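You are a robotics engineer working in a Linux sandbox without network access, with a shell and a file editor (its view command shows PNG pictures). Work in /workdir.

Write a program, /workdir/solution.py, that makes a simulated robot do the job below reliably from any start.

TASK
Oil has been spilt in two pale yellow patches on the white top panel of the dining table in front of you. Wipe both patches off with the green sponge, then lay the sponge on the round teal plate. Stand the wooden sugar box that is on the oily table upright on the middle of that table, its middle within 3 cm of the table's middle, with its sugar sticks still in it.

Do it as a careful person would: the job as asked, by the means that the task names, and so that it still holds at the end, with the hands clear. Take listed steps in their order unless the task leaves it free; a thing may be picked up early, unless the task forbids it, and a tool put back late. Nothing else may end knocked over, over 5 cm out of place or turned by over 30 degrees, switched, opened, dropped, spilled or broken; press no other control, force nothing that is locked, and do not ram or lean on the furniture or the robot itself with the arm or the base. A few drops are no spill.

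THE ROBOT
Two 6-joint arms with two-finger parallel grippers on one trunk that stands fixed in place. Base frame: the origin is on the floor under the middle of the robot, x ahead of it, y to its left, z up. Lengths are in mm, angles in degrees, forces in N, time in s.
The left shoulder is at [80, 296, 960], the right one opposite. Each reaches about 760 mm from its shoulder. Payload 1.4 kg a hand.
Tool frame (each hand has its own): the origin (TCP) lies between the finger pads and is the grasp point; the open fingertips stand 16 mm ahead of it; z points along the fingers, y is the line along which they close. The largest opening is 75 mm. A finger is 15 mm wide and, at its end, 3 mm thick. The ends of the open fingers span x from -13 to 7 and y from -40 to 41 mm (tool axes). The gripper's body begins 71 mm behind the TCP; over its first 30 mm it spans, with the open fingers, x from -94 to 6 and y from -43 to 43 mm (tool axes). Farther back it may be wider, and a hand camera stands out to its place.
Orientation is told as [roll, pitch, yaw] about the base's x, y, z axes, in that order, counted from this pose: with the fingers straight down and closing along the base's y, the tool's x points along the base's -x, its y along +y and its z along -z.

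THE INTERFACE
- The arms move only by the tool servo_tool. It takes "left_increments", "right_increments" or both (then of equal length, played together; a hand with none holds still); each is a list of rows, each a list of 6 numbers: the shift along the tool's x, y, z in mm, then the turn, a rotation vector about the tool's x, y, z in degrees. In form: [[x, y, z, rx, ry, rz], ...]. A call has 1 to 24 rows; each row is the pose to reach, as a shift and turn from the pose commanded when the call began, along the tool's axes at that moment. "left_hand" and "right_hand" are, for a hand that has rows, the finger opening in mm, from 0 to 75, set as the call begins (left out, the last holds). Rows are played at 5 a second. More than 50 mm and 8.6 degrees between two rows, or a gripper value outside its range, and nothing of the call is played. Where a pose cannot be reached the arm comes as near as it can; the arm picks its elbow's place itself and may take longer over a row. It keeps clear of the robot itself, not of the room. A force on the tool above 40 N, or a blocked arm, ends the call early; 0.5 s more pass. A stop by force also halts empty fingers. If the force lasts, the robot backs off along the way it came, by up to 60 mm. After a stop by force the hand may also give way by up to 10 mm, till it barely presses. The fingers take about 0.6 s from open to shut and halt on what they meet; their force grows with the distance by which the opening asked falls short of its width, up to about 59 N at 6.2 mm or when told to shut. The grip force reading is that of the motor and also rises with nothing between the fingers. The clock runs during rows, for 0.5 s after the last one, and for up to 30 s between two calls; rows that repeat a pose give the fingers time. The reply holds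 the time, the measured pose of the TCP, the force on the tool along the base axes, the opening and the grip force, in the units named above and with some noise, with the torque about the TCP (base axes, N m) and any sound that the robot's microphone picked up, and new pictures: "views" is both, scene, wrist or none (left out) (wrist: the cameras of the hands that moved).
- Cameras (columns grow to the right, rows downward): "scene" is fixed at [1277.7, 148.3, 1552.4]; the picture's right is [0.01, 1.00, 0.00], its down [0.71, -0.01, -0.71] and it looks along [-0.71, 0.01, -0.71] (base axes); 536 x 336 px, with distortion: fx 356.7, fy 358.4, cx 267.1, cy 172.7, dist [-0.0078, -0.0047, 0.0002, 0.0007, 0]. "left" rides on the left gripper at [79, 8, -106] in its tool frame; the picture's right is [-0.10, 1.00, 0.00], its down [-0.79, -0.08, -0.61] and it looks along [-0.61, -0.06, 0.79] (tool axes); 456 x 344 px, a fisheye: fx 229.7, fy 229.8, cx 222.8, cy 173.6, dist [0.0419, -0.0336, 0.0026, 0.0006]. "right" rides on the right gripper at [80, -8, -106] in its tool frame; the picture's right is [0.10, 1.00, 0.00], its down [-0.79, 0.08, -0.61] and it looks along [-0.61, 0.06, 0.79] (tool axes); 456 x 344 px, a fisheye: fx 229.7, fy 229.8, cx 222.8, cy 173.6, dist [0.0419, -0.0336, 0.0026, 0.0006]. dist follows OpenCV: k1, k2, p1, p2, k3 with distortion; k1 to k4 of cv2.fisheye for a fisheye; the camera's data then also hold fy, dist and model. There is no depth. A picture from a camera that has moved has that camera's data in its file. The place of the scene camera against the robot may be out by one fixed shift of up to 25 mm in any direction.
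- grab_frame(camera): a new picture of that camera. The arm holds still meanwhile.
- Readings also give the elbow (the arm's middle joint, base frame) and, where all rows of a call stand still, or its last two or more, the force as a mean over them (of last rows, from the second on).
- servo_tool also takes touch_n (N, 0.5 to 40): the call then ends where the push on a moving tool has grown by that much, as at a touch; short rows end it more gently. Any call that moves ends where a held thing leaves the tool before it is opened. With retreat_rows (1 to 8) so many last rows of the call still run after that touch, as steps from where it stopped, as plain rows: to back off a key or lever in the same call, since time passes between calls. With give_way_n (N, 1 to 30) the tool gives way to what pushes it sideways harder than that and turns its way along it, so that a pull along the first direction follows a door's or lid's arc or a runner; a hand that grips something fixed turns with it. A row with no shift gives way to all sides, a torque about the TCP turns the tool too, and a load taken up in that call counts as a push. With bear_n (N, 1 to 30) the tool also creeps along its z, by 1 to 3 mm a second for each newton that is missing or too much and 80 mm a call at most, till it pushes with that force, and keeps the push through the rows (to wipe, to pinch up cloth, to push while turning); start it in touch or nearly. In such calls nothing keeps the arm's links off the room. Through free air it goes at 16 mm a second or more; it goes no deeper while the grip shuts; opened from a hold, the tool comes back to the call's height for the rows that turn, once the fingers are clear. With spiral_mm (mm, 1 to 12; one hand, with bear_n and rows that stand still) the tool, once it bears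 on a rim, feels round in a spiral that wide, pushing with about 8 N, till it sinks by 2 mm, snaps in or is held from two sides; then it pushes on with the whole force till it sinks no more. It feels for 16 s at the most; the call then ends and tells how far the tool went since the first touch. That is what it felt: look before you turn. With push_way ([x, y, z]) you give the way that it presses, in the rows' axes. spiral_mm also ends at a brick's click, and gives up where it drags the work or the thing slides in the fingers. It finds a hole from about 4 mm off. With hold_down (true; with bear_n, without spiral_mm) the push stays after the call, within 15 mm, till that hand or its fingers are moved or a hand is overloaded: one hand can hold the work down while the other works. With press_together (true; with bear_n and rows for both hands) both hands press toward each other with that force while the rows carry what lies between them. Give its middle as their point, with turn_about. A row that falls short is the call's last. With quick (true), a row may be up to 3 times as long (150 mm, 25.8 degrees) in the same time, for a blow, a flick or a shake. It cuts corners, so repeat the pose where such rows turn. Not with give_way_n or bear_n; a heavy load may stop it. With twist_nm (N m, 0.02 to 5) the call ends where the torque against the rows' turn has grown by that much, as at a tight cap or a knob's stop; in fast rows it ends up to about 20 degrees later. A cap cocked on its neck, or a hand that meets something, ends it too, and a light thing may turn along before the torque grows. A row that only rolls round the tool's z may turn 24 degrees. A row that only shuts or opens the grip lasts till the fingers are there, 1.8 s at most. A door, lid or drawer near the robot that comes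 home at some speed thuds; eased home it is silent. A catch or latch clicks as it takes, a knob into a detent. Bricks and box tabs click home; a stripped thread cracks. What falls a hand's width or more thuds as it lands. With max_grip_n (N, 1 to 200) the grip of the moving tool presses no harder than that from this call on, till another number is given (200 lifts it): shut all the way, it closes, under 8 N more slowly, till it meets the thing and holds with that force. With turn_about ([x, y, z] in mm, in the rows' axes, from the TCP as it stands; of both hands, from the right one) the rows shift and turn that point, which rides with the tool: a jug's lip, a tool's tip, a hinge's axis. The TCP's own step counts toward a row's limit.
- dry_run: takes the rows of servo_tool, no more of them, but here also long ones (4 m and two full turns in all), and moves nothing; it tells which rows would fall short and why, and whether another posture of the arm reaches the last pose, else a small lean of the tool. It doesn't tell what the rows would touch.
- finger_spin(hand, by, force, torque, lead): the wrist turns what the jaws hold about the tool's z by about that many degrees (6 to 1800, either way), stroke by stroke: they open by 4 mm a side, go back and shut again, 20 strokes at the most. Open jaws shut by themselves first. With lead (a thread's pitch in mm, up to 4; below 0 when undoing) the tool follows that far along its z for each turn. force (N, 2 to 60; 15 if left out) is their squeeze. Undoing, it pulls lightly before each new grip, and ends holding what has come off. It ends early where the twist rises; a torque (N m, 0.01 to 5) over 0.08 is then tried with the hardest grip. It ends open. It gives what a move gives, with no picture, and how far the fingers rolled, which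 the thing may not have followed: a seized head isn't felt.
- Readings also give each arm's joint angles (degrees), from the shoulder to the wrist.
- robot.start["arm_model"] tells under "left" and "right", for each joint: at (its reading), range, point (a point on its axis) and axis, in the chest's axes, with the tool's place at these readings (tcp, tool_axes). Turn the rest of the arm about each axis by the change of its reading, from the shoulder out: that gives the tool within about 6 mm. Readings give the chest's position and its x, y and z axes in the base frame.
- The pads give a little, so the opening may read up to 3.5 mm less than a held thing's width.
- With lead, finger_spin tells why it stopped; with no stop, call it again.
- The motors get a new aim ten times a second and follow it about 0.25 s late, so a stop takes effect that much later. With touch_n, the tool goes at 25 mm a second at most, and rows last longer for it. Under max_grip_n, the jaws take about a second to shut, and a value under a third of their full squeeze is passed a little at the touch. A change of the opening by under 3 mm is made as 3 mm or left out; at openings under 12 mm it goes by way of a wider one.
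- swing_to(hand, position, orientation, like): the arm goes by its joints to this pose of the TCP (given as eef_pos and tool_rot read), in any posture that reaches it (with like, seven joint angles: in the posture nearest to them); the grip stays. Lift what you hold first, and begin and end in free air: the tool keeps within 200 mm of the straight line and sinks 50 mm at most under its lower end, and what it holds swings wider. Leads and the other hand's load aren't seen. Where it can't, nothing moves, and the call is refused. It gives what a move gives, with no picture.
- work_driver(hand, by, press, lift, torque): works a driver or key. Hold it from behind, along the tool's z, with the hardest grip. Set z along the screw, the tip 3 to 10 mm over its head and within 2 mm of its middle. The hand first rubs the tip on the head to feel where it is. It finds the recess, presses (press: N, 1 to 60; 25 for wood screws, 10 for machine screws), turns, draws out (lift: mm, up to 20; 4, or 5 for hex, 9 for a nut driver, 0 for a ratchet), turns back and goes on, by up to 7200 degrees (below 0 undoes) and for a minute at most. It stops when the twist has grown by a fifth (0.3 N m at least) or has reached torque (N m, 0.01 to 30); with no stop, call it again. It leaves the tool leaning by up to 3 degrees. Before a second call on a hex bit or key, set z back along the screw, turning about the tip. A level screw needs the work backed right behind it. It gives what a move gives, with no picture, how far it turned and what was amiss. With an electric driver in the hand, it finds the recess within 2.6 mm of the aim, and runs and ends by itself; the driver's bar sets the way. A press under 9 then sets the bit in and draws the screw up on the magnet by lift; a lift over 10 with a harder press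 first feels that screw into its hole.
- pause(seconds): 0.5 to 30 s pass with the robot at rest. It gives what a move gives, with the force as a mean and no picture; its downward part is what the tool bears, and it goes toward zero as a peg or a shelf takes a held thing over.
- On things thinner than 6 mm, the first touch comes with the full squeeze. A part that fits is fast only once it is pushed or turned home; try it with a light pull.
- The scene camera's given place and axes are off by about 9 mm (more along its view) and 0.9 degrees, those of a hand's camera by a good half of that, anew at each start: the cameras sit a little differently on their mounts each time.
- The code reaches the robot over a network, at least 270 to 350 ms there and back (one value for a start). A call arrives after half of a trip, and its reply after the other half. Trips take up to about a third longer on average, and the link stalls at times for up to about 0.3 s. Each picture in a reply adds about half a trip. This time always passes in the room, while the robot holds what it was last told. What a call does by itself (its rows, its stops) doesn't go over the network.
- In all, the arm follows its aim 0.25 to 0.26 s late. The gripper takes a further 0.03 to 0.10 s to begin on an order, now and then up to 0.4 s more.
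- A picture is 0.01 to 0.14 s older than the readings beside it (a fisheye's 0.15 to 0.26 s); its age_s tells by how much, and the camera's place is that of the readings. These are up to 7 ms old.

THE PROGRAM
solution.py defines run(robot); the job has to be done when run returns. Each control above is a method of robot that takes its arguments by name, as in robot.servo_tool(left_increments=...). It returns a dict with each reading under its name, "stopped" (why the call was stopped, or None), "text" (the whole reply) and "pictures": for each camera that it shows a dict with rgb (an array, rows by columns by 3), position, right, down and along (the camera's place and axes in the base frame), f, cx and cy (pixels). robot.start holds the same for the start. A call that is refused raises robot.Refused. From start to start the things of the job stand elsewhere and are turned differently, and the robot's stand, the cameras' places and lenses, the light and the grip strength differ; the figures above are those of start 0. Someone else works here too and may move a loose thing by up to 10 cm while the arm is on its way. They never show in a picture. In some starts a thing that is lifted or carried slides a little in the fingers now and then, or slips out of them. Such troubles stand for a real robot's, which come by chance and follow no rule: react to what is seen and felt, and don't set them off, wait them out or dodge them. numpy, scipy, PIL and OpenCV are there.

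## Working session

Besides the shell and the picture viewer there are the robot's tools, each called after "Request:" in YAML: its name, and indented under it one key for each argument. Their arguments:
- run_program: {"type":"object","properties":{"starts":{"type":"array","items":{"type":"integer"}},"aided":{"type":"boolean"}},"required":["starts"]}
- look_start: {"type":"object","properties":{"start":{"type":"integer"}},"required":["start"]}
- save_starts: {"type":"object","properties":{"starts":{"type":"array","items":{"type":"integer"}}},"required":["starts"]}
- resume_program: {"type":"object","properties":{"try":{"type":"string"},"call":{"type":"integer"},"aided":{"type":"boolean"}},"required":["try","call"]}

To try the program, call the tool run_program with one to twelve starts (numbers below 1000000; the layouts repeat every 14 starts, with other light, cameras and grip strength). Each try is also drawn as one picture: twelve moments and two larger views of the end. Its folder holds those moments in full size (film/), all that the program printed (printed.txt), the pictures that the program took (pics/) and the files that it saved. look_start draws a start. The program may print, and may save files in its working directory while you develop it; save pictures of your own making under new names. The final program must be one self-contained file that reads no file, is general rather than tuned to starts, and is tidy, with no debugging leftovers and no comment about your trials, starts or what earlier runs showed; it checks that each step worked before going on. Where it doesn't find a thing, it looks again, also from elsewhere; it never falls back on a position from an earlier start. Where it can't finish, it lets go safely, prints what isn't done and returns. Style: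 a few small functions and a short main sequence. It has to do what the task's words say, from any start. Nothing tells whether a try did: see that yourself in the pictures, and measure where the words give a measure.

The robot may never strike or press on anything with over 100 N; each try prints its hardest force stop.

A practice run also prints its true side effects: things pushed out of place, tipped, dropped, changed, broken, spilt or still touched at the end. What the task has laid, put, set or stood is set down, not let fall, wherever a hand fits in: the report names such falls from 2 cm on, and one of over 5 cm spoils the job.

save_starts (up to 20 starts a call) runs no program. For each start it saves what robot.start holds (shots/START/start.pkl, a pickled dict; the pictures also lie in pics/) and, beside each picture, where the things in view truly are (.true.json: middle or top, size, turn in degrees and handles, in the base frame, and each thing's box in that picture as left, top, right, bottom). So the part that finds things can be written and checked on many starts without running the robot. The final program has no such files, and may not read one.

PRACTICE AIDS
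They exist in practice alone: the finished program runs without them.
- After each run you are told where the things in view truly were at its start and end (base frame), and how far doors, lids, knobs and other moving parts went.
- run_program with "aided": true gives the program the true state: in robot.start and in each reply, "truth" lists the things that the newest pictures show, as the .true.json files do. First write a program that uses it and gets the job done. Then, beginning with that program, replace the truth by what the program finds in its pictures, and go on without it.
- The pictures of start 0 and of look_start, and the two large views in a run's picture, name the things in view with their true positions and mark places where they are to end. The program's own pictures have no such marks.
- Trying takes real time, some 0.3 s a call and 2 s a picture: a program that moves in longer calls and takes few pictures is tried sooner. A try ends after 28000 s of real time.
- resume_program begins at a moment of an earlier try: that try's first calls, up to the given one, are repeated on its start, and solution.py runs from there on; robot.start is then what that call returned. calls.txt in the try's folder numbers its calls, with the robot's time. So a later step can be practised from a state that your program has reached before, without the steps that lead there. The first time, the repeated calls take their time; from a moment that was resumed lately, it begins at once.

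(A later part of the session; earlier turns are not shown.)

View /workdir/dev/m1.png

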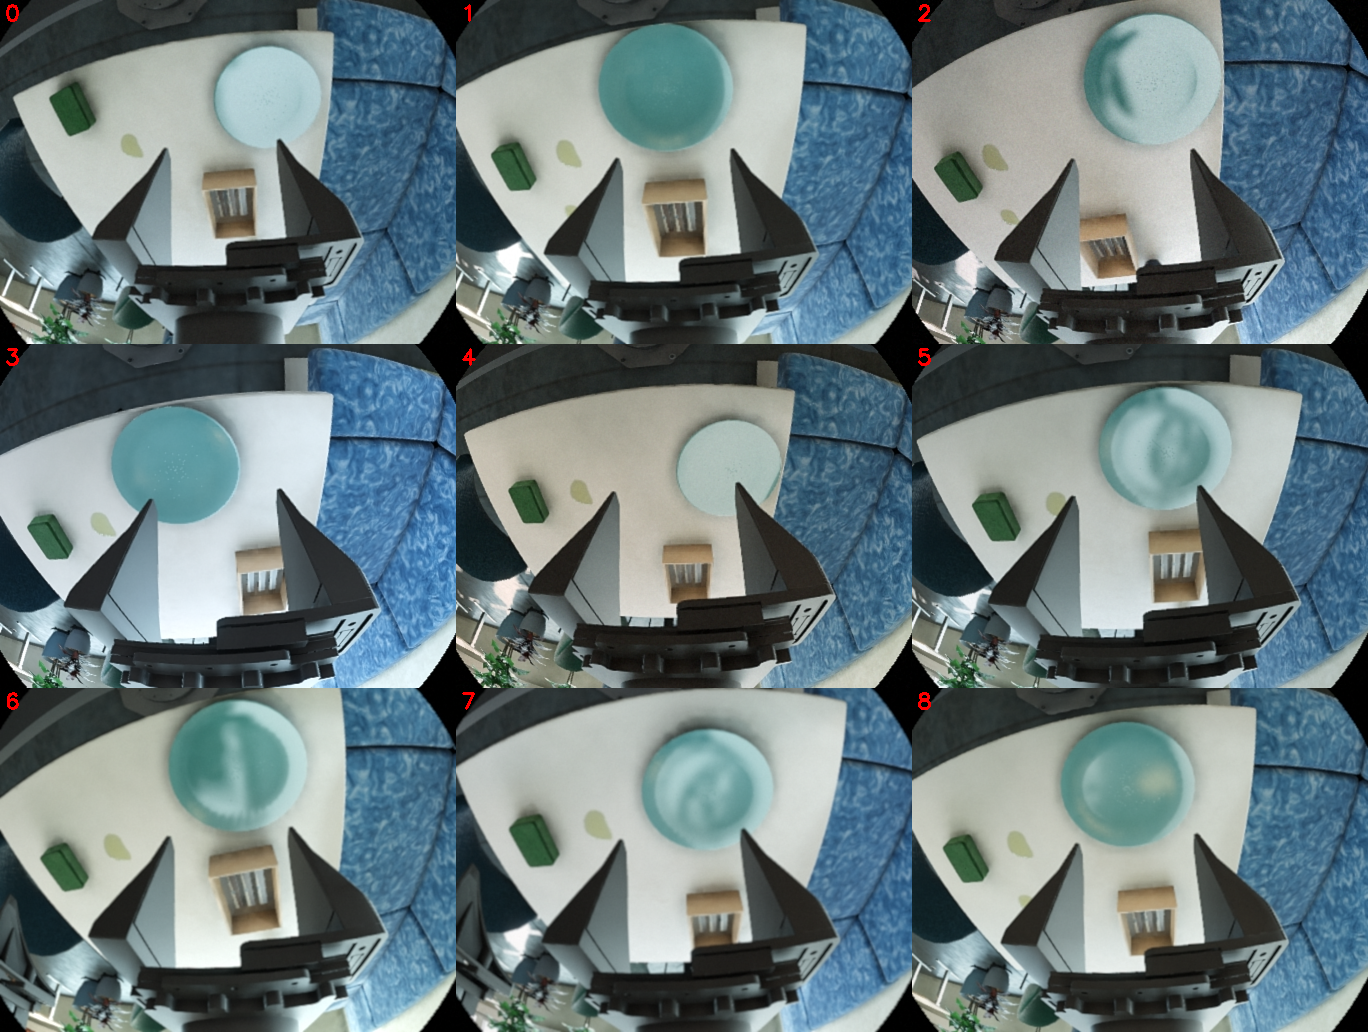

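View /workdir/dev/m2.png

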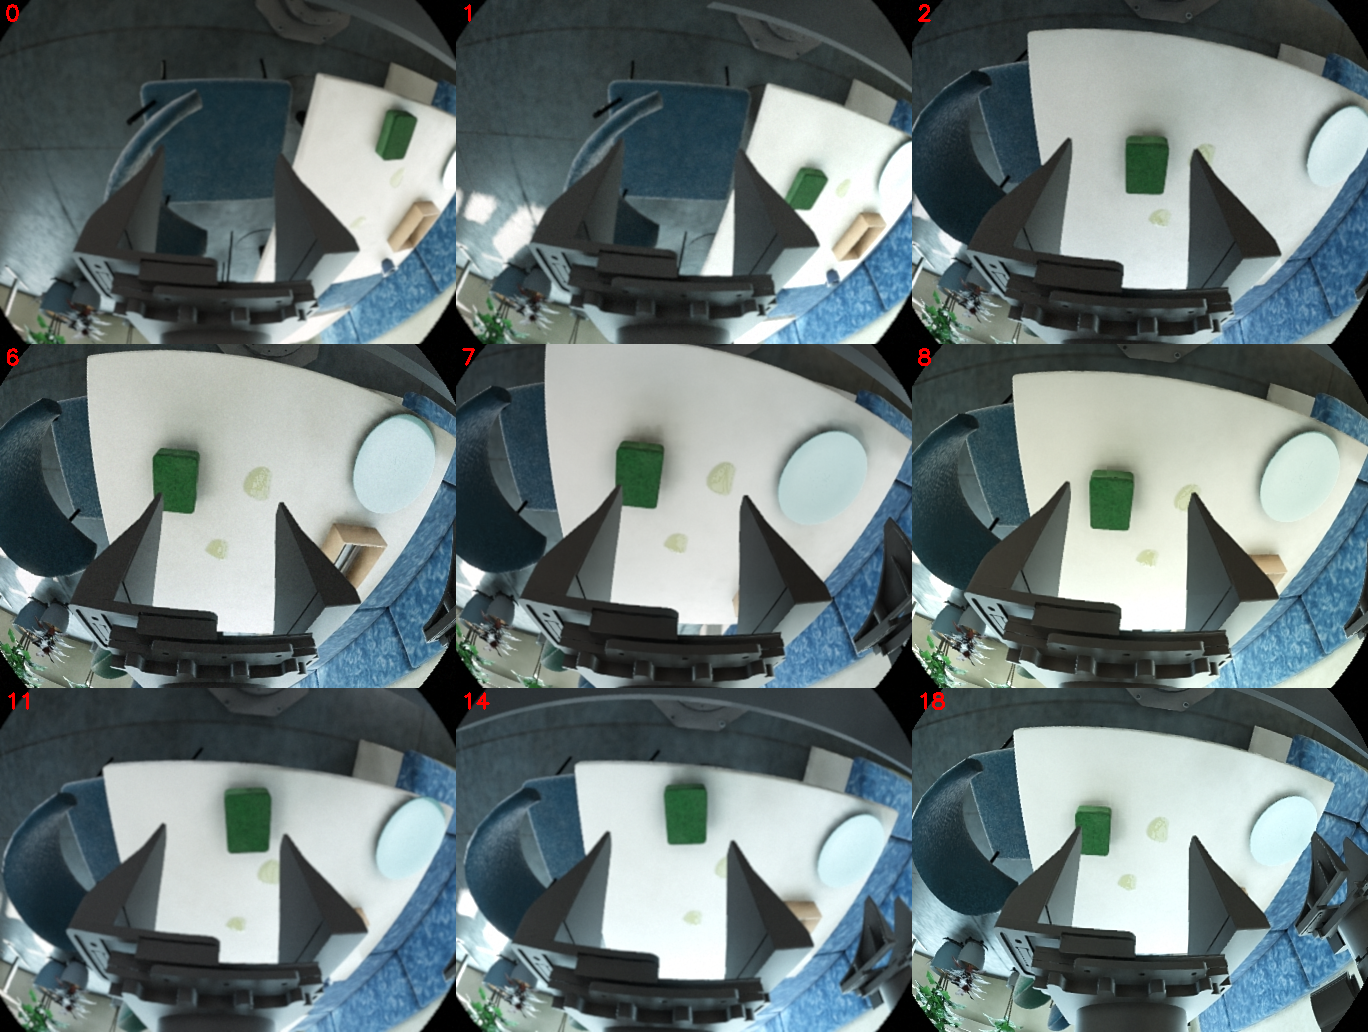

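View /workdir/dev/z.png

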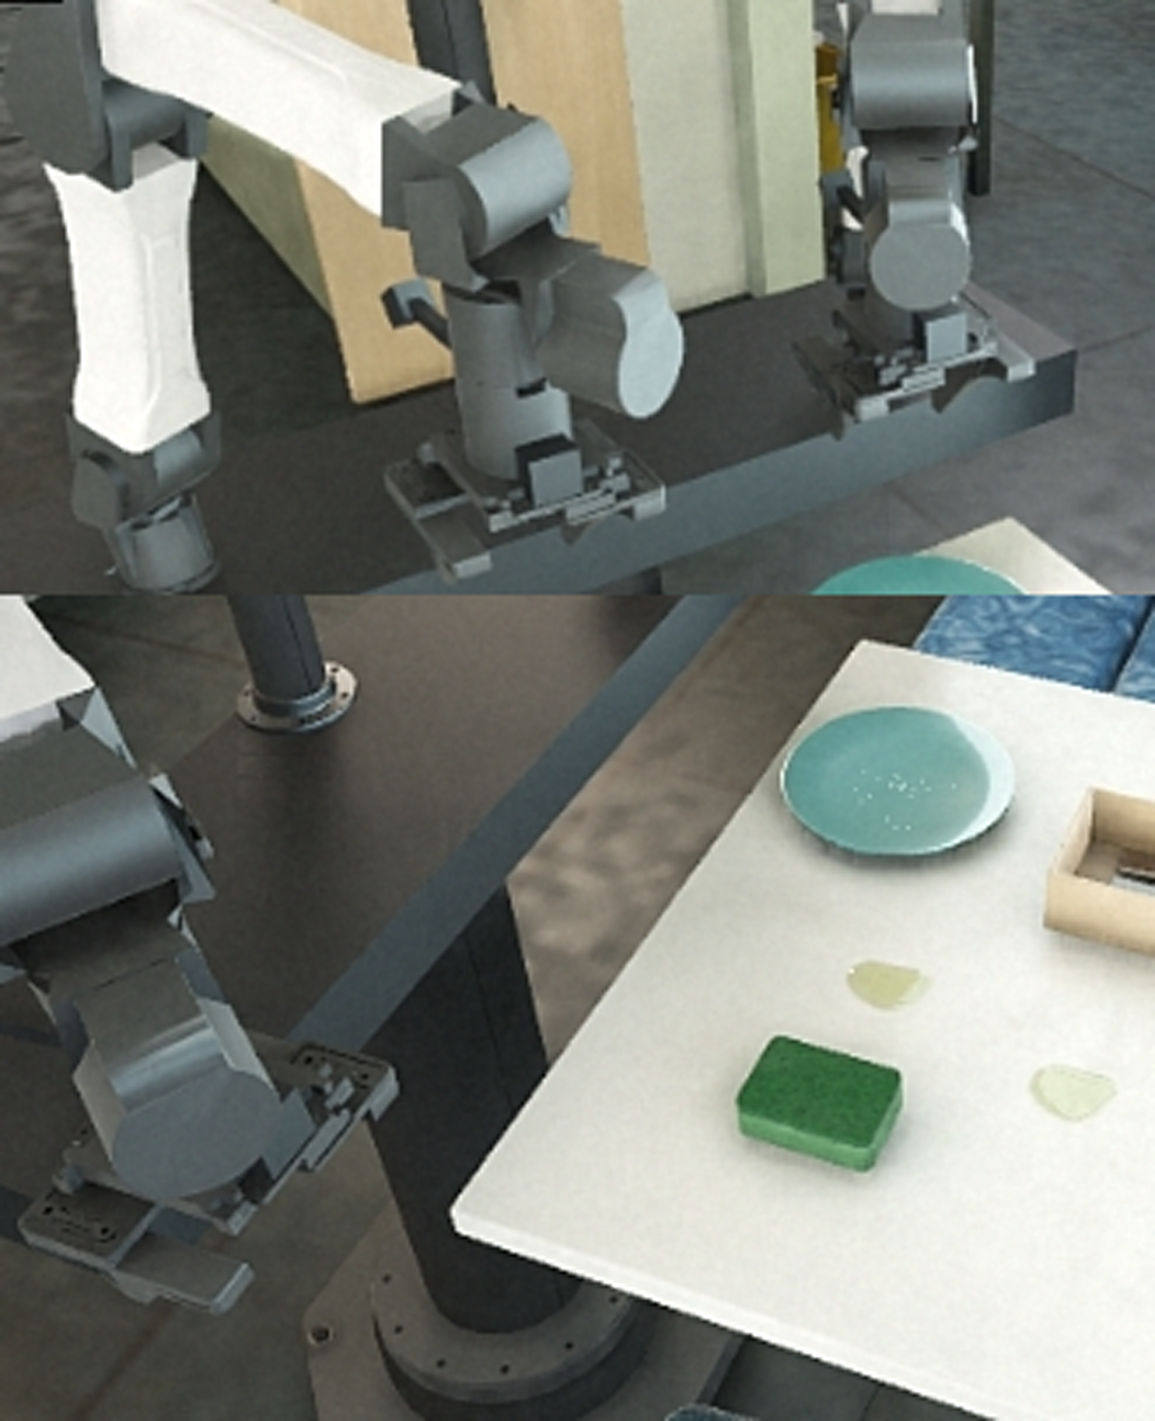

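```bash
cd /workdir; cat > dev/kin.py <<'E'
import numpy as np, pickle, json
from scipy.spatial.transform import Rotation as Rot
from scipy.optimize import least_squares
DOWN=np.diag([-1.,1,-1])
def load(s): return pickle.load(open(f'/workdir/shots/{s}/start.pkl','rb'))
def truth(s):
    return {t['name']:t for t in json.load(open(f'/workdir/shots/{s}/pics/000_scene.true.json'))['things']}
def rpy(r,p,y): return Rot.from_euler('xyz',[r,p,y],degrees=True).as_matrix()@DOWN
def fk(m,q):
    R=np.eye(3); t=np.zeros(3)
    for i in range(7):
        a=np.array(m['axis'][i]); 
        if not a.any(): continue
        Ri=Rot.from_rotvec(a/np.linalg.norm(a)*np.radians(q[i]-m['at'][i])).as_matrix()
        p=np.array(m['point'][i]); t=t+R@(p-Ri@p); R=R@Ri
    return R@np.array(m['tcp'])+t+[0,0,960], R@np.array(m['tool_axes']).T
def ik(m,p,R):
    idx=[0,1,3,4,5,6]; rg=np.array(m['range'])[idx]
    def full(x):
        q=np.zeros(7); q[idx]=x; return q
    def f(x):
        pp,RR=fk(m,full(x)); return np.r_[pp-p,200*Rot.from_matrix(RR@R.T).as_rotvec()]
    r=least_squares(f,np.array([0,50,60,50,90,0.]),bounds=(rg[:,0],rg[:,1]))
    return np.linalg.norm(r.fun),full(r.x)
E
python3 - <<'E'
import sys; sys.path.insert(0,'/workdir/dev')
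from kin import *
import cv2
d=load(0)
for h in ('left','right'):
    m=d['arm_model'][h]
    print(fk(m,m['at']), rpy(*d[h+'_tool_rot']))
m=d['arm_model']['right']
# max radial reach vs pitch
for z in (768,790,850,900):
  for th in (0,10,20,25,30,35,40,45,50):
    r=300
    lo,hi=350,800
    while hi-lo>2:
        r=(lo+hi)/2
        e,q=ik(m,np.array([60+r,-300,z]),rpy(0,-th,0))
        if e<1: lo=r;qq=q
        else: hi=r
    print(z,th,round(lo),qq.round(0))
# patches
for s in range(14):
    p=load(s)['pictures']['scene']; im=p['rgb'].astype(float)
    T=truth(s)
    H,W=im.shape[:2]; v,u=np.mgrid[:H,:W]
    ray=((u-p['cx'])/p['f'])[...,None]*p['right']+((v-p['cy'])/p['fy'])[...,None]*p['down']+p['along']
    P=p['position']+ray*((750-p['position'][2])/ray[...,2])[...,None]
    c=T['first dining table']['top']
    mk=(abs(P[...,0]-c[0])<280)&(abs(P[...,1]-c[1])<280)&(im[...,1]-im[...,2]>18)&(im[...,0]>120)&(im[...,1]>=im[...,0]-2)
    n,l,st,ce=cv2.connectedComponentsWithStats(mk.astype(np.uint8))
    print(s,c,[(P[l==i].mean(0)[:2].round(),(P[l==i].max(0)-P[l==i].min(0))[:2].round()) for i in range(1,n) if st[i,4]>30])
E
```

```text
(array([ 318.1,  235.4, 1021.5]), array([[-1.    ,  0.0014,  0.0055],
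       [ 0.0014,  1.    ,  0.0039],
       [-0.0055,  0.0039, -1.    ]])) [[-0.99998477  0.00172704  0.00524202]
 [ 0.0017453   0.99999242  0.00348151]
 [-0.00523596  0.0034906  -0.9999802 ]]
(array([ 287.4, -421.2,  959.2]), array([[-1.000e+00,  9.000e-04, -7.200e-03],
       [ 1.000e-03,  1.000e+00, -8.800e-03],
       [ 7.200e-03, -8.800e-03, -9.999e-01]])) [[-0.99997411  0.00168434 -0.00699621]
 [ 0.00174529  0.99996051 -0.00871434]
 [ 0.00698126 -0.00872632 -0.99993755]]
768 0 491 [ 0. 85.  0. 14. 82. 90. -0.]
768 10 533 [ 0. 84.  0. 14. 72. 90. -0.]
768 20 575 [ 0. 85.  0. 14. 62. 90. -0.]
768 25 596 [ 0. 85.  0. 14. 56. 90. -0.]
768 30 617 [ 0. 86.  0. 14. 50. 90. -0.]
768 35 638 [ 0. 87.  0. 14. 44. 90. -0.]
768 40 658 [ 0. 88.  0. 14. 38. 90. -0.]
768 45 675 [ 0. 89.  0. 14. 32. 90. -0.]
768 50 693 [ 0. 90.  0. 14. 26. 90. -0.]
790 0 489 [ 0. 82.  0. 14. 84. 90. -0.]
790 10 529 [ 0. 82.  0. 14. 75. 90. -0.]
790 20 573 [ 0. 82.  0. 14. 64. 90. -0.]
790 25 594 [ 0. 83.  0. 14. 59. 90. -0.]
790 30 615 [ 0. 83.  0. 14. 53. 90. -0.]
790 35 637 [ 0. 84.  0. 14. 47. 90. -0.]
790 40 656 [ 0. 85.  0. 14. 41. 90. -0.]
790 45 675 [ 0. 87.  0. 14. 34. 90. -0.]
790 50 693 [ 0. 88.  0. 14. 28. 90. -0.]
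850 0 475 [ 0. 72.  0. 20. 88. 90. -0.]
850 10 517 [ 0. 75.  0. 14. 81. 90. -0.]
850 20 561 [ 0. 75.  0. 14. 71. 90. -0.]
850 25 584 [ 0. 76.  0. 14. 65. 90. -0.]
850 30 605 [ 0. 77.  0. 14. 60. 90. -0.]
850 35 626 [ 0. 77.  0. 14. 54. 90. -0.]
850 40 647 [ 0. 79.  0. 14. 48. 90. -0.]
850 45 668 [ 0. 80.  0. 14. 41. 90. -0.]
850 50 688 [ 0. 81.  0. 14. 35. 90. -0.]
900 0 454 [ 0. 61.  0. 31. 88. 90. -0.]
900 10 501 [ 0. 69.  0. 14. 87. 90. -0.]
900 20 545 [ 0. 70.  0. 14. 77. 90. -0.]
900 25 568 [ 0. 70.  0. 14. 71. 90. -0.]
900 30 591 [ 0. 71.  0. 14. 65. 90. -0.]
900 35 612 [ 0. 71.  0. 15. 59. 90. -0.]
900 40 635 [ 0. 73.  0. 14. 53. 90. -0.]
900 45 656 [ 0. 74.  0. 14. 47. 90. -0.]
900 50 677 [ 0. 76.  0. 14. 40. 90. -0.]
0 [605.0, 90.0, 750.0] [(array([485.,  38.]), array([58., 43.])), (array([634., -10.]), array([55., 42.])), (array([696., 234.]), array([27., 34.]))]
1 [605.0, 40.0, 750.0] [(array([433., -98.]), array([124.,  25.])), (array([431.,  -8.]), array([67., 48.])), (array([ 429., -170.]), array([127.,  17.])), (array([587., -57.]), array([61., 47.]))]
2 [605.0, 90.0, 750.0] [(array([428.,  16.]), array([60., 44.])), (array([582., -34.]), array([52., 43.]))]
3 [655.0, 40.0, 750.0] [(array([499.,  13.]), array([49., 33.])), (array([653., -37.]), array([45., 35.]))]
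4 [605.0, -10.0, 750.0] [(array([ 417., -208.]), array([119.,  89.])), (array([458., -91.]), array([69., 51.])), (array([ 611., -139.]), array([63., 50.])), (array([565., 152.]), array([105., 137.])), (array([676., 203.]), array([31., 18.])), (array([688., 225.]), array([61., 22.]))]
5 [605.0, 40.0, 750.0] [(array([ 349., -155.]), array([65., 80.])), (array([ 459., -168.]), array([35., 90.])), (array([418., -32.]), array([71., 53.])), (array([377., 181.]), array([37., 32.])), (array([573., -83.]), array([66., 52.])), (array([481., 251.]), array([134.,  90.])), (array([571., 261.]), array([53., 31.]))]
6 [555.0, -10.0, 750.0] [(array([422., -77.]), array([63., 49.])), (array([ 429., -199.]), array([133.,  90.])), (array([655., 141.]), array([13., 24.])), (array([ 569., -124.]), array([58., 46.]))]
7 [555.0, 40.0, 750.0] [(array([363., -29.]), array([59., 42.])), (array([521., -78.]), array([53., 41.]))]
8 [605.0, 90.0, 750.0] [(array([452.,  28.]), array([59., 43.])), (array([602., -22.]), array([55., 44.]))]
9 [605.0, 40.0, 750.0] [(array([418.,  -7.]), array([60., 47.])), (array([ 367., -140.]), array([32., 90.])), (array([576., -58.]), array([55., 43.]))]
10 [605.0, 40.0, 750.0] [(array([421.,  -9.]), array([62., 44.])), (array([577., -58.]), array([56., 44.]))]
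11 [655.0, 40.0, 750.0] [(array([512., -24.]), array([54., 39.])), (array([664., -74.]), array([48., 37.]))]
12 [605.0, 40.0, 750.0] [(array([439.,  -7.]), array([59., 42.])), (array([599., 159.]), array([219.,  32.])), (array([592., -56.]), array([54., 42.])), (array([701., 229.]), array([33., 65.]))]
13 [605.0, 90.0, 750.0] [(array([481.,  33.]), array([48., 38.])), (array([624., -11.]), array([46., 37.])), (array([733., 288.]), array([ 34., 104.]))]
```

```bash
cd /workdir; cat > solution.py <<'E'
import numpy as np, pickle
from scipy.spatial.transform import Rotation as Rot
DOWN=np.diag([-1.,1,-1])
def rpy(r,p,y): return Rot.from_euler('xyz',[r,p,y],degrees=True).as_matrix()@DOWN
LOG=[]
def run(robot):
    st=robot.start; LOG.append(('start',None,st))
    T={t['name']:t for t in st['truth']} if isinstance(st['truth'],list) else st['truth']
    print(T)
    cmd={h:(np.array(st[h+'_eef_pos']),rpy(*st[h+'_tool_rot'])) for h in('left','right')}
    def go(h,p,R,step=25,**kw):
        p0,R0=cmd[h]; d=R0.T@(np.array(p)-p0); rv=Rot.from_matrix(R0.T@R).as_rotvec(degrees=True)
        n=int(min(22,max(2,np.ceil(max(np.linalg.norm(d)/step,np.linalg.norm(rv)/5)))))
        rows=[list(np.r_[d,rv]*min(1,(i+1)/n)) for i in range(n+2)]
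        r=robot.servo_tool(**{h+'_increments':rows},**kw)
        cmd[h]=(np.array(p,float),R)
        Rm=rpy(*r[h+'_tool_rot'])
        print(h,np.round(p),'err',np.round(np.array(r[h+'_eef_pos'])-p,1),np.round(Rot.from_matrix(Rm@R.T).as_rotvec(degrees=True),1),'F',r[h+'_contact_force'],r['stopped'],r['clock'])
        LOG.append((h,(np.array(p),R),r)); return r
    r=go('right',[330,-130,960],rpy(0,0,0),views='wrist'); print(r['text'])
    go('right',[350,-130,900],rpy(0,-10,0),views='wrist')
    go('right',[350,-130,900],rpy(0,-25,0),views='wrist')
    go('right',[380,-130,900],rpy(0,-40,0),views='wrist')
    go('right',[420,-130,850],rpy(0,-40,0),views='both')
    go('right',[420,-130,830],rpy(0,-40,0),views='wrist')
    go('right',[420,-125,830],rpy(0,-40,0),views='wrist')
    go('right',[420,-135,830],rpy(0,-40,0),views='wrist')
    go('right',[420,-135,850],rpy(0,-40,0),views='wrist')
    go('right',[500,-60,850],rpy(0,-40,28),views='wrist')
    go('right',[640,-70,830],rpy(0,-40,22),views='both')
    go('right',[400,100,850],rpy(0,-40,50),views='both')
    r=go('right',[300,-350,950],rpy(0,-10,0),views='wrist')
    go('left',[350,150,940],rpy(0,-5,0),views='wrist')
    go('left',[450,200,900],rpy(0,-25,0),views='wrist')
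    go('left',[560,220,870],rpy(0,-35,0),views='both')
    go('left',[400,0,850],rpy(0,-30,-40),views='both')
    print(robot.dry_run(left_increments=[[0,0,400,0,0,0]])['text'])
    pickle.dump(LOG,open('log.pkl','wb'))
E
```

```text
(no output)
```

Request:
run_program:
  starts: [1,15]
  aided: true

```text
start 1: the program ran to its end; ended at 45 s after 18 calls; force stops 0; side effects: spare sponge was laid on the spill, not wiped over it; picture: runs/002_start1/film.png
truly, at the start (base frame, mm): sponge middle [450.0, -150.0, 766.0]; teal plate middle [355.0, 168.0, 758.0], turned 19.0 degrees; wooden sugar box middle [606.0, 164.0, 777.0], turned 0.0 degrees; first dining table top [605.0, 40.0, 750.0], turned 0.0 degrees; sugar stick middle [606.0, 189.0, 759.0], turned 0.0 degrees; sugar stick middle [606.0, 164.0, 759.0], turned 0.0 degrees; sugar stick middle [606.0, 139.0, 759.0], turned 0.0 degrees
truly, at the end (base frame, mm): sponge middle [450.0, -150.0, 766.0]; teal plate middle [355.0, 168.0, 758.0], turned 19.0 degrees; wooden sugar box middle [606.0, 164.0, 777.0], turned 0.0 degrees; first dining table top [605.0, 40.0, 750.0], turned 0.0 degrees; sugar stick middle [606.0, 139.0, 759.0], turned 0.0 degrees; sugar stick middle [606.0, 164.0, 759.0], turned 0.0 degrees; sugar stick middle [606.0, 189.0, 759.0], turned 0.0 degrees
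oot_top_z': [756.0, 762.0]}}
right [ 330 -130  960] err [-1.2 -0.1 -0.3] [ 0.3 -0.1  0.1] F [-3.6, -2.4, -1.2] None 3.9
clock: 3.9
left_eef_pos: [348.2, 184.4, 962.0]
left_tool_rot: [-0.5, 0.0, 0.0]
left_contact_force: [0.4, 0.6, 0.4]
left_mean force: [-0.12, -0.02, 0.17]
left_ft_torque: [-0.02, 0.02, 0.01]
left_finger_gap: 75.0
left_grip_force: 0.0
left_joint angles: [19.0, 17.4, 0.0, 88.5, 73.9, 89.5, 18.9]
left_elbow: [154.0, 268.0, 1212.2]
right_eef_pos: [328.8, -130.1, 959.7]
right_tool_rot: [0.3, -0.1, 0.1]
right_contact_force: [-3.6, -2.4, -1.2]
right_mean force: [-5.34, -3.29, -2.51]
right_ft_torque: [0.01, -0.02, 0.01]
right_finger_gap: 75.0
right_grip_force: 0.0
right_joint angles: [28.4, 18.4, 0.0, 87.7, 73.7, 89.8, 28.4]
right_elbow: [151.1, -250.9, 1211.1]
right joints allow a turn about the tool's z of: [90.0, -150.0]
chest position: [0.1, -0.1, 960.1]
chest axes: [[1.0, 0.0, 0.0], [0.0, 1.0, 0.0], [0.0, 0.0, 1.0]]
right [ 350 -130  900] err [-0.2  0.  -0.8] [-0.2  0.6  0.2] F [2.9, 1.5, -0.1] None 5.8
right [ 350 -130  900] err [ 0.3 -0.9 -1.3] [-0.1  0.7  0.1] F [2.9, 1.3, 1.0] None 8.0
right [ 380 -130  900] err [ 0.4 -1.2 -2. ] [ 0.   0.7 -0.4] F [3.4, 1.5, 0.8] None 10.2
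right [ 420 -130  850] err [-3.3 -1.6  0.4] [-0.2  0.3 -0.3] F [-3.9, -0.7, 0.8] None 12.2
right [ 420 -130  830] err [1.3 1.2 3.9] [ 0.2 -0.4 -0.3] F [0.3, 0.8, 2.9] None 14.1
right [ 420 -125  830] err [-0.5 -2.1  0.9] [-0.  -0.1 -0.1] F [-1.9, -2.1, 1.7] None 15.9
right [ 420 -135  830] err [-1.2  0.7 -2.2] [-0.2  0.4 -0.3] F [1.3, 1.6, -1.4] None 17.6
right [ 420 -135  850] err [-3.7 -2.  -6.3] [-0.5  0.7 -0.4] F [-1.0, 0.6, -2.4] None 19.4
right [500 -60 850] err [-0.5  1.3  3.6] [ 0.2 -0.5 -0.1] F [-2.8, -1.0, 0.1] None 22.0
right [640 -70 830] err [0.8 1.5 6.6] [ 0.2 -0.8  0.3] F [-8.9, -3.3, 0.9] None 24.5
right [400 100 850] err [-0.4 -2.  -7.8] [-1.   0.7  0.1] F [2.5, 3.5, -1.7] None 28.5
right [ 300 -350  950] err [-1.1  3.3 -0.5] [ 0.1 -0.3  0.1] F [-1.9, 1.4, -1.9] None 33.8
left [350 150 940] err [ 0.  -0.4 -2.2] [-0.2  0.6  0.1] F [2.1, -1.0, 1.5] None 35.6
left [450 200 900] err [ 1.5 -0.9  6.1] [-0.5 -0.5  0.1] F [-1.7, -1.0, 0.9] None 38.0
left [560 220 870] err [-3.3 -0.5  2. ] [-0.   0.4  0.3] F [-4.4, 0.4, 0.1] None 40.3
left [400   0 850] err [1.3 1.3 3. ] [-0.3 -0.1  0.8] F [-3.8, 3.8, 0.0] None 44.0
left hand would fall short: row 1 (row 1: the arm is stretched; short by 104.0 mm and 0.0 degrees; no clear posture reaches the last pose from here)

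start 15: the program ran to its end; ended at 46 s after 18 calls; force stops 0; side effects: spare sponge was laid on the spill, not wiped over it; picture: runs/002_start15/film.png
truly, at the start (base frame, mm): sponge middle [450.0, -150.0, 766.0]; teal plate middle [355.0, 168.0, 758.0], turned 19.0 degrees; wooden sugar box middle [606.0, 164.0, 777.0], turned 0.0 degrees; first dining table top [605.0, 40.0, 750.0], turned 0.0 degrees; sugar stick middle [606.0, 139.0, 759.0], turned 0.0 degrees; sugar stick middle [606.0, 164.0, 759.0], turned 0.0 degrees; sugar stick middle [606.0, 189.0, 759.0], turned 0.0 degrees
truly, at the end (base frame, mm): sponge middle [450.0, -150.0, 766.0]; teal plate middle [355.0, 168.0, 758.0], turned 19.0 degrees; wooden sugar box middle [606.0, 164.0, 777.0], turned 0.0 degrees; first dining table top [605.0, 40.0, 750.0], turned 0.0 degrees; sugar stick middle [606.0, 139.0, 759.0], turned 0.0 degrees; sugar stick middle [606.0, 164.0, 759.0], turned 0.0 degrees; sugar stick middle [606.0, 189.0, 759.0], turned 0.0 degrees
': [756.0, 762.0]}}
right [ 330 -130  960] err [ 1.3 -1.3  2.5] [ 0.2 -0.2  0.1] F [-3.7, -2.1, -0.7] None 3.9
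clock: 3.9
left_eef_pos: [303.7, 140.9, 962.0]
left_tool_rot: [0.2, -0.4, -0.2]
left_contact_force: [0.4, -0.8, 0.0]
left_mean force: [0.12, 0.1, -0.07]
left_ft_torque: [-0.01, -0.01, -0.01]
left_finger_gap: 75.0
left_grip_force: 0.0
left_joint angles: [29.2, 12.2, 0.0, 95.1, 72.4, 90.3, 29.0]
left_elbow: [125.9, 263.1, 1217.9]
right_eef_pos: [331.3, -131.3, 962.5]
right_tool_rot: [0.2, -0.2, 0.1]
right_contact_force: [-3.7, -2.1, -0.7]
right_mean force: [-4.51, -2.61, -2.34]
right_ft_torque: [0.05, -0.03, 0.0]
right_finger_gap: 75.0
right_grip_force: 0.0
right_joint angles: [28.1, 18.7, 0.0, 86.7, 74.4, 89.9, 28.1]
right_elbow: [151.9, -251.0, 1210.0]
right joints allow a turn about the tool's z of: [90.0, -150.0]
chest position: [0.1, -0.1, 959.8]
chest axes: [[1.0, 0.0, 0.0], [0.0, 1.0, 0.0], [0.0, 0.0, 1.0]]
right [ 350 -130  900] err [ 2.  -1.9 -1.4] [-0.1  0.4  0.1] F [3.6, 1.6, 0.1] None 5.9
right [ 350 -130  900] err [ 0.  -0.2 -0.9] [0.  0.6 0. ] F [3.4, 1.8, 0.8] None 8.3
right [ 380 -130  900] err [-1.  -0.2 -2.5] [ 0.2  0.7 -0.3] F [1.5, 1.8, 0.1] None 10.5
right [ 420 -130  850] err [-3.3 -0.3 -1.3] [-0.2  0.3 -0.1] F [-3.1, -0.2, -0.1] None 12.5
right [ 420 -130  830] err [0.  2.1 4.3] [ 0.2 -0.4 -0. ] F [-0.7, 0.3, 2.4] None 14.6
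right [ 420 -125  830] err [-2.  -1.6  0.8] [-0.  -0.   0.2] F [-2.4, -1.9, 0.9] None 16.4
right [ 420 -135  830] err [-1.5  1.  -1.3] [-0.2  0.4  0. ] F [2.2, 1.0, -0.7] None 18.2
right [ 420 -135  850] err [-3.5 -0.7 -5.9] [-0.4  0.6 -0. ] F [-0.6, 0.8, -1.4] None 20.1
right [500 -60 850] err [-3.8  1.5  2.2] [ 0.5 -0.5 -0.1] F [-4.1, -2.2, 0.4] None 22.8
right [640 -70 830] err [2.1 2.4 9.3] [ 0.3 -0.6  0.2] F [-8.1, -3.1, -0.7] None 25.4
right [400 100 850] err [ 33.8 -25.1  -9.7] [-0.7  0.6 -4.1] F [2.3, 1.4, -0.7] None 28.8
right [ 300 -350  950] err [  2.2 -12.   -7.4] [ 0.1 -0.3 -4.2] F [-2.7, 1.8, -2.2] None 34.2
left [350 150 940] err [-3.7 -0.3  0. ] [-0.3  0.3  0.1] F [-3.9, 1.1, -1.6] None 36.2
left [450 200 900] err [ 2.1 -0.4  3.8] [-0.5 -0.5  0. ] F [2.0, -0.9, 2.9] None 38.7
left [560 220 870] err [-5.9 -0.6  2.4] [-0.   0.2  0.2] F [-5.2, 0.0, 0.1] None 41.1
left [400   0 850] err [-0.4  2.   2.5] [-0.3 -0.4  0.5] F [-2.0, 2.1, 0.3] None 45.0
left hand would fall short: row 1 (row 1: the arm is stretched; short by 101.0 mm and 0.0 degrees; no clear posture reaches the last pose from here)
```

```bash
cd /workdir; ls runs/002_start1 runs/002_start1/*; cat runs/002_start1/calls.txt | cut -c1-250; python3 -c "
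import pickle
L=pickle.load(open('runs/002_start15/log.pkl','rb'))
print(L[12][2]['text']); print(L[13][2]['text']); print(L[5][2].keys()); print(L[5][2]['truth'])"
```

```text
runs/002_start1/calls.txt
runs/002_start1/film.png
runs/002_start1/log.pkl
runs/002_start1/printed.txt
runs/002_start1/solution.py

runs/002_start1:
calls.txt
film
film.png
log.pkl
pics
printed.txt
solution.py

runs/002_start1/film:
00_0s.png
01_6s.png
02_12s.png
03_12s.png
04_18s.png
05_25s.png
06_28s.png
07_34s.png
08_40s.png
09_40s.png
10_44s.png
11_45s.png

runs/002_start1/pics:
000_left.json
000_left.png
000_right.json
000_right.png
000_scene.json
000_scene.png
001_right.json
001_right.png
002_right.json
002_right.png
004_right.json
004_right.png
005_right.json
005_right.png
006_right.json
006_right.png
006_scene.json
006_scene.png
007_right.json
007_right.png
008_right.json
008_right.png
009_right.json
009_right.png
011_right.json
011_right.png
012_right.json
012_right.png
013_right.json
013_right.png
013_scene.json
013_scene.png
014_right.json
014_right.png
014_scene.json
014_scene.png
015_right.json
015_right.png
017_left.json
017_left.png
018_left.json
018_left.png
019_left.json
019_left.png
019_scene.json
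019_scene.png
020_left.json
020_left.png
020_scene.json
020_scene.png
1 3.9 s servo_tool
2 5.8 s servo_tool
3 8.0 s servo_tool
4 10.2 s servo_tool
5 12.2 s servo_tool
6 14.1 s servo_tool
7 15.9 s servo_tool
8 17.6 s servo_tool
9 19.4 s servo_tool
10 22.0 s servo_tool
11 24.5 s servo_tool
12 28.5 s servo_tool
13 33.8 s servo_tool
14 35.6 s servo_tool
15 38.0 s servo_tool
16 40.3 s servo_tool
17 44.0 s servo_tool
18 44.7 s dry_run
clock: 28.8
left_eef_pos: [303.7, 140.9, 962.0]
left_tool_rot: [0.2, -0.4, -0.2]
left_contact_force: [-0.5, -0.7, -0.3]
left_ft_torque: [0.01, -0.01, -0.02]
left_finger_gap: 75.0
left_grip_force: 0.1
left_joint angles: [29.2, 12.2, 0.0, 95.1, 72.4, 90.3, 29.0]
left_elbow: [125.9, 263.1, 1217.9]
right_eef_pos: [433.8, 74.9, 840.3]
right_tool_rot: [0.0, -39.1, 45.9]
right_contact_force: [2.3, 1.4, -0.7]
right_ft_torque: [-0.01, -0.02, -0.03]
right_finger_gap: 75.0
right_grip_force: 0.1
right_joint angles: [44.9, 38.8, 0.0, 91.0, 11.1, 89.4, -0.8]
right_elbow: [190.9, -169.0, 1166.2]
right hand out of reach, approached as far as the arm can: row 11 (row 11: the arm would meet the other arm; short by 19.0 mm and 2.0 degrees)
right joints allow a turn about the tool's z of: [120.0, 0.0]
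chest position: [0.1, -0.1, 959.8]
chest axes: [[1.0, 0.0, 0.0], [0.0, 1.0, 0.0], [0.0, 0.0, 1.0]]
clock: 34.2
left_eef_pos: [303.7, 140.9, 962.0]
left_tool_rot: [0.2, -0.4, -0.2]
left_contact_force: [0.7, -0.5, -0.3]
left_mean force: [-0.04, 0.12, -0.33]
left_ft_torque: [-0.03, 0.03, 0.01]
left_finger_gap: 75.0
left_grip_force: 0.0
left_joint angles: [29.2, 12.2, 0.0, 95.1, 72.4, 90.3, 29.0]
left_elbow: [125.9, 263.1, 1217.9]
right_eef_pos: [302.2, -362.0, 942.6]
right_tool_rot: [0.1, -10.3, -4.2]
right_contact_force: [-2.7, 1.8, -2.2]
right_mean force: [-3.66, 1.84, -2.55]
right_ft_torque: [0.01, -0.02, 0.0]
right_finger_gap: 75.0
right_grip_force: 0.1
right_joint angles: [-13.9, -4.2, 0.0, 116.3, 57.8, 88.2, -9.6]
right_elbow: [61.0, -299.9, 1223.0]
right joints allow a turn about the tool's z of: [140.0, -110.0]
chest position: [0.1, -0.1, 959.8]
chest axes: [[1.0, 0.0, 0.0], [0.0, 1.0, 0.0], [0.0, 0.0, 1.0]]
dict_keys(['stopped', 'text', 'clock', 'left_eef_pos', 'left_tool_rot', 'left_contact_force', 'left_mean force', 'left_ft_torque', 'left_finger_gap', 'left_grip_force', 'left_joint angles', 'left_elbow', 'right_eef_pos', 'right_tool_rot', 'right_contact_force', 'right_mean force', 'right_ft_torque', 'right_finger_gap', 'right_grip_force', 'right_joint angles', 'right_elbow', "right joints allow a turn about the tool's z of", 'chest position', 'chest axes', 'truth', 'pictures'])
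[{'name': 'sponge', 'centre': [450.0, -150.0, 766.0], 'corners': [[495.0, -120.0, 753.0], [405.0, -120.0, 753.0], [405.0, -180.0, 753.0], [495.0, -180.0, 753.0]], 'top_z': 782.0}, {'name': 'teal plate', 'centre': [355.0, 168.0, 758.0], 'size': [190.0, 190.0, 16.0], 'yaw': 19.0, 'tilt': 0, 'foot_top_z': [750.0, 766.0]}, {'name': 'wooden sugar box', 'centre': [606.0, 164.0, 777.0], 'size': [170.0, 110.0, 55.0], 'yaw': 0.0, 'tilt': 0, 'foot_top_z': [750.0, 805.0]}, {'name': 'first dining table', 'top': [605.0, 40.0, 750.0], 'size': [640.0, 620.0], 'yaw': 0.0}, {'name': 'sugar stick', 'centre': [606.0, 139.0, 759.0], 'size': [100.0, 17.0, 6.0], 'yaw': 0.0, 'tilt': 0, 'foot_top_z': [756.0, 762.0]}, {'name': 'sugar stick', 'centre': [606.0, 164.0, 759.0], 'size': [100.0, 17.0, 6.0], 'yaw': 0.0, 'tilt': 0, 'foot_top_z': [756.0, 762.0]}, {'name': 'sugar stick', 'centre': [606.0, 189.0, 759.0], 'size': [100.0, 17.0, 6.0], 'yaw': 0.0, 'tilt': 0, 'foot_top_z': [756.0, 762.0]}]
```

View /workdir/runs/002_start1/film.png

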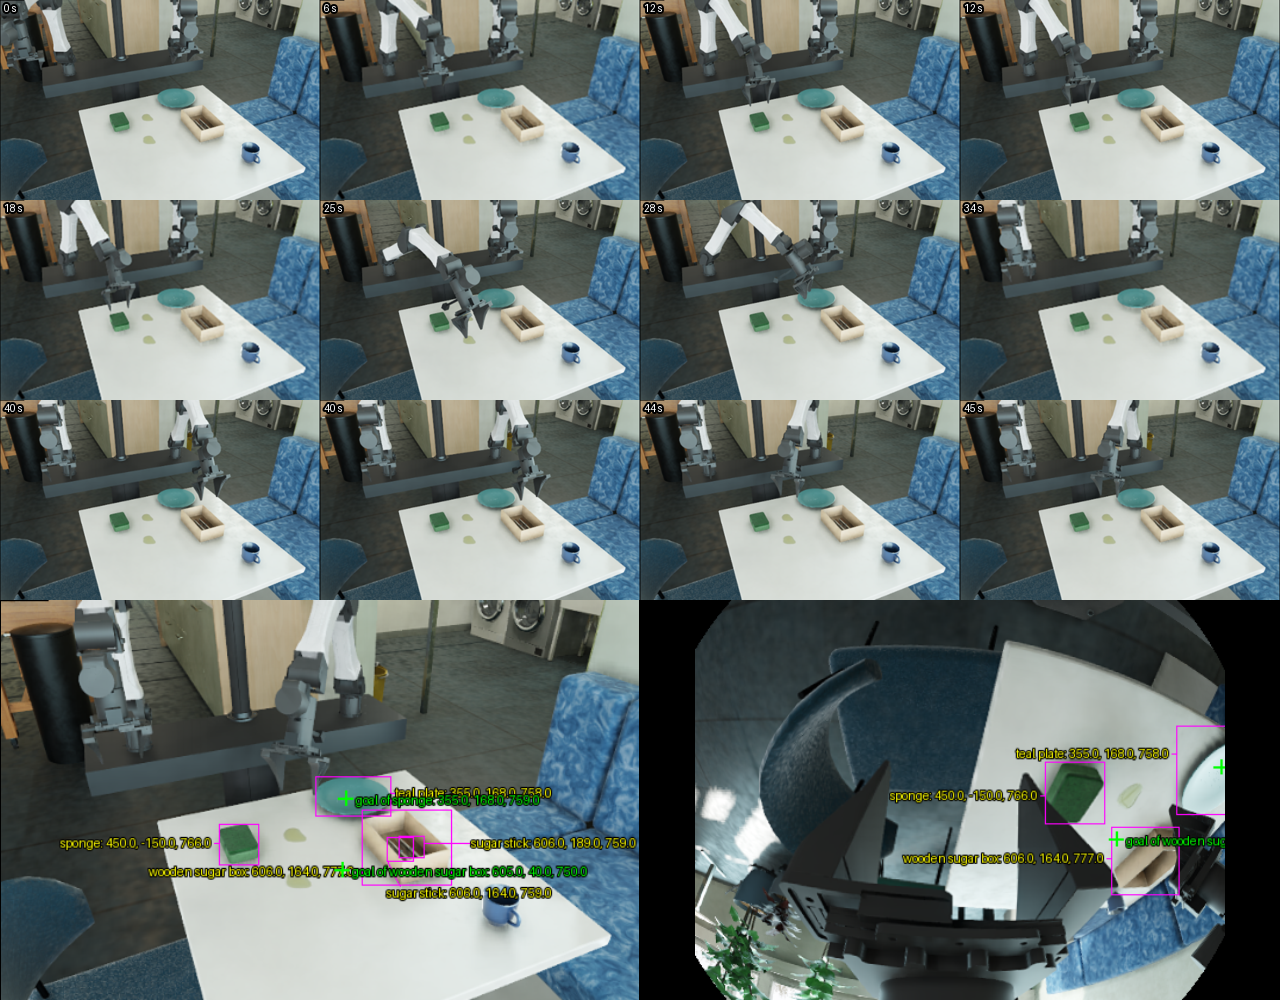

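```bash
cd /workdir; cat > dev/geo.py <<'E'
import numpy as np, cv2, pickle
from kin import *
def camR(p): 
    R=np.array([p['right'],p['down'],p['along']]).T
    u,_,vt=np.linalg.svd(R); return u@vt
def project(p,P,R=None,t=None):
    R=camR(p) if R is None else R; t=p['position'] if t is None else t
    c=(np.asarray(P,float)-t)@R; k=p['dist']
    if p['model']=='fisheye':
        r=np.hypot(c[...,0],c[...,1])+1e-9; th=np.arctan2(r,c[...,2])
        d=th*(1+k[0]*th**2+k[1]*th**4+k[2]*th**6+k[3]*th**8); x=c[...,0]/r*d; y=c[...,1]/r*d
        bad=th>1.3
    else:
        a=c[...,0]/c[...,2]; b=c[...,1]/c[...,2]; r2=a*a+b*b; g=1+k[0]*r2+k[1]*r2**2+k[4]*r2**3
        x=a*g+2*k[2]*a*b+k[3]*(r2+2*a*a); y=b*g+k[2]*(r2+2*b*b)+2*k[3]*a*b; bad=(c[...,2]<=0)|(r2>2)
    uv=np.stack([p['cx']+p['f']*x,p['cy']+p['fy']*y],-1); uv[bad]=np.nan
    return uv
def rect(c,size,yaw,z,n=40):
    a=np.radians(yaw); ex=np.array([np.cos(a),np.sin(a),0]); ey=np.array([-np.sin(a),np.cos(a),0])
    C=[np.array([c[0],c[1],z])+sx*size[0]/2*ex+sy*size[1]/2*ey for sx,sy in((1,1),(-1,1),(-1,-1),(1,-1),(1,1))]
    return np.vstack([np.linspace(C[i],C[i+1],n) for i in range(4)])
def wire(T):
    W=[]
    t=T['first dining table']; W.append(rect(t['top'],t['size'],t['yaw'],750,120))
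    if 'wooden sugar box' in T:
        b=T['wooden sugar box']; W+=[rect(b['centre'],b['size'],b['yaw'],z) for z in b['foot_top_z']]
    if 'sponge' in T:
        s=T['sponge']; c=np.array(s['corners']); d=c[0]-c[1]; W+=[rect(s['centre'],(90,60),np.degrees(np.arctan2(d[1],d[0])),s['centre'][2]+z,20) for z in(-16,16)]
    if 'teal plate' in T:
        a=np.linspace(0,6.28,100); c=T['teal plate']['centre']; W.append(np.c_[c[0]+95*np.cos(a),c[1]+95*np.sin(a),a*0+766])
    return np.vstack(W)
def draw(p,pts,S=1,im=None,col=(0,0,255)):
    if im is None: im=cv2.resize(p['rgb'][:,:,::-1],None,fx=S,fy=S,interpolation=cv2.INTER_CUBIC).copy()
    for u,v in pts:
        if np.isfinite(u) and abs(u)<2000 and abs(v)<2000: cv2.circle(im,(int(round((u+.5)*S-.5)),int(round((v+.5)*S-.5))),0 if S<2 else 1,col,-1)
    return im
def tile(ims,out,n=3):
    h=max(i.shape[0] for i in ims); w=max(i.shape[1] for i in ims)
    ims=[cv2.copyMakeBorder(i,0,h-i.shape[0],0,w-i.shape[1],0) for i in ims]
    while len(ims)%n: ims.append(np.zeros_like(ims[0]))
    cv2.imwrite(out,np.vstack([np.hstack(ims[i:i+n]) for i in range(0,len(ims),n)]))
E
cd dev; python3 - <<'E'
from geo import *
L=pickle.load(open('../runs/002_start1/log.pkl','rb')); T=truth(1)
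ims=[]
for i in (1,2,3,4,5,6,10,11,12,14,15,16):
    h,c,r=L[i]; p=r['pictures'][h]
    ims.append(draw(p,project(p,wire(T))))
tile(ims,'m1.png')
E
```

```text
(no output)
```

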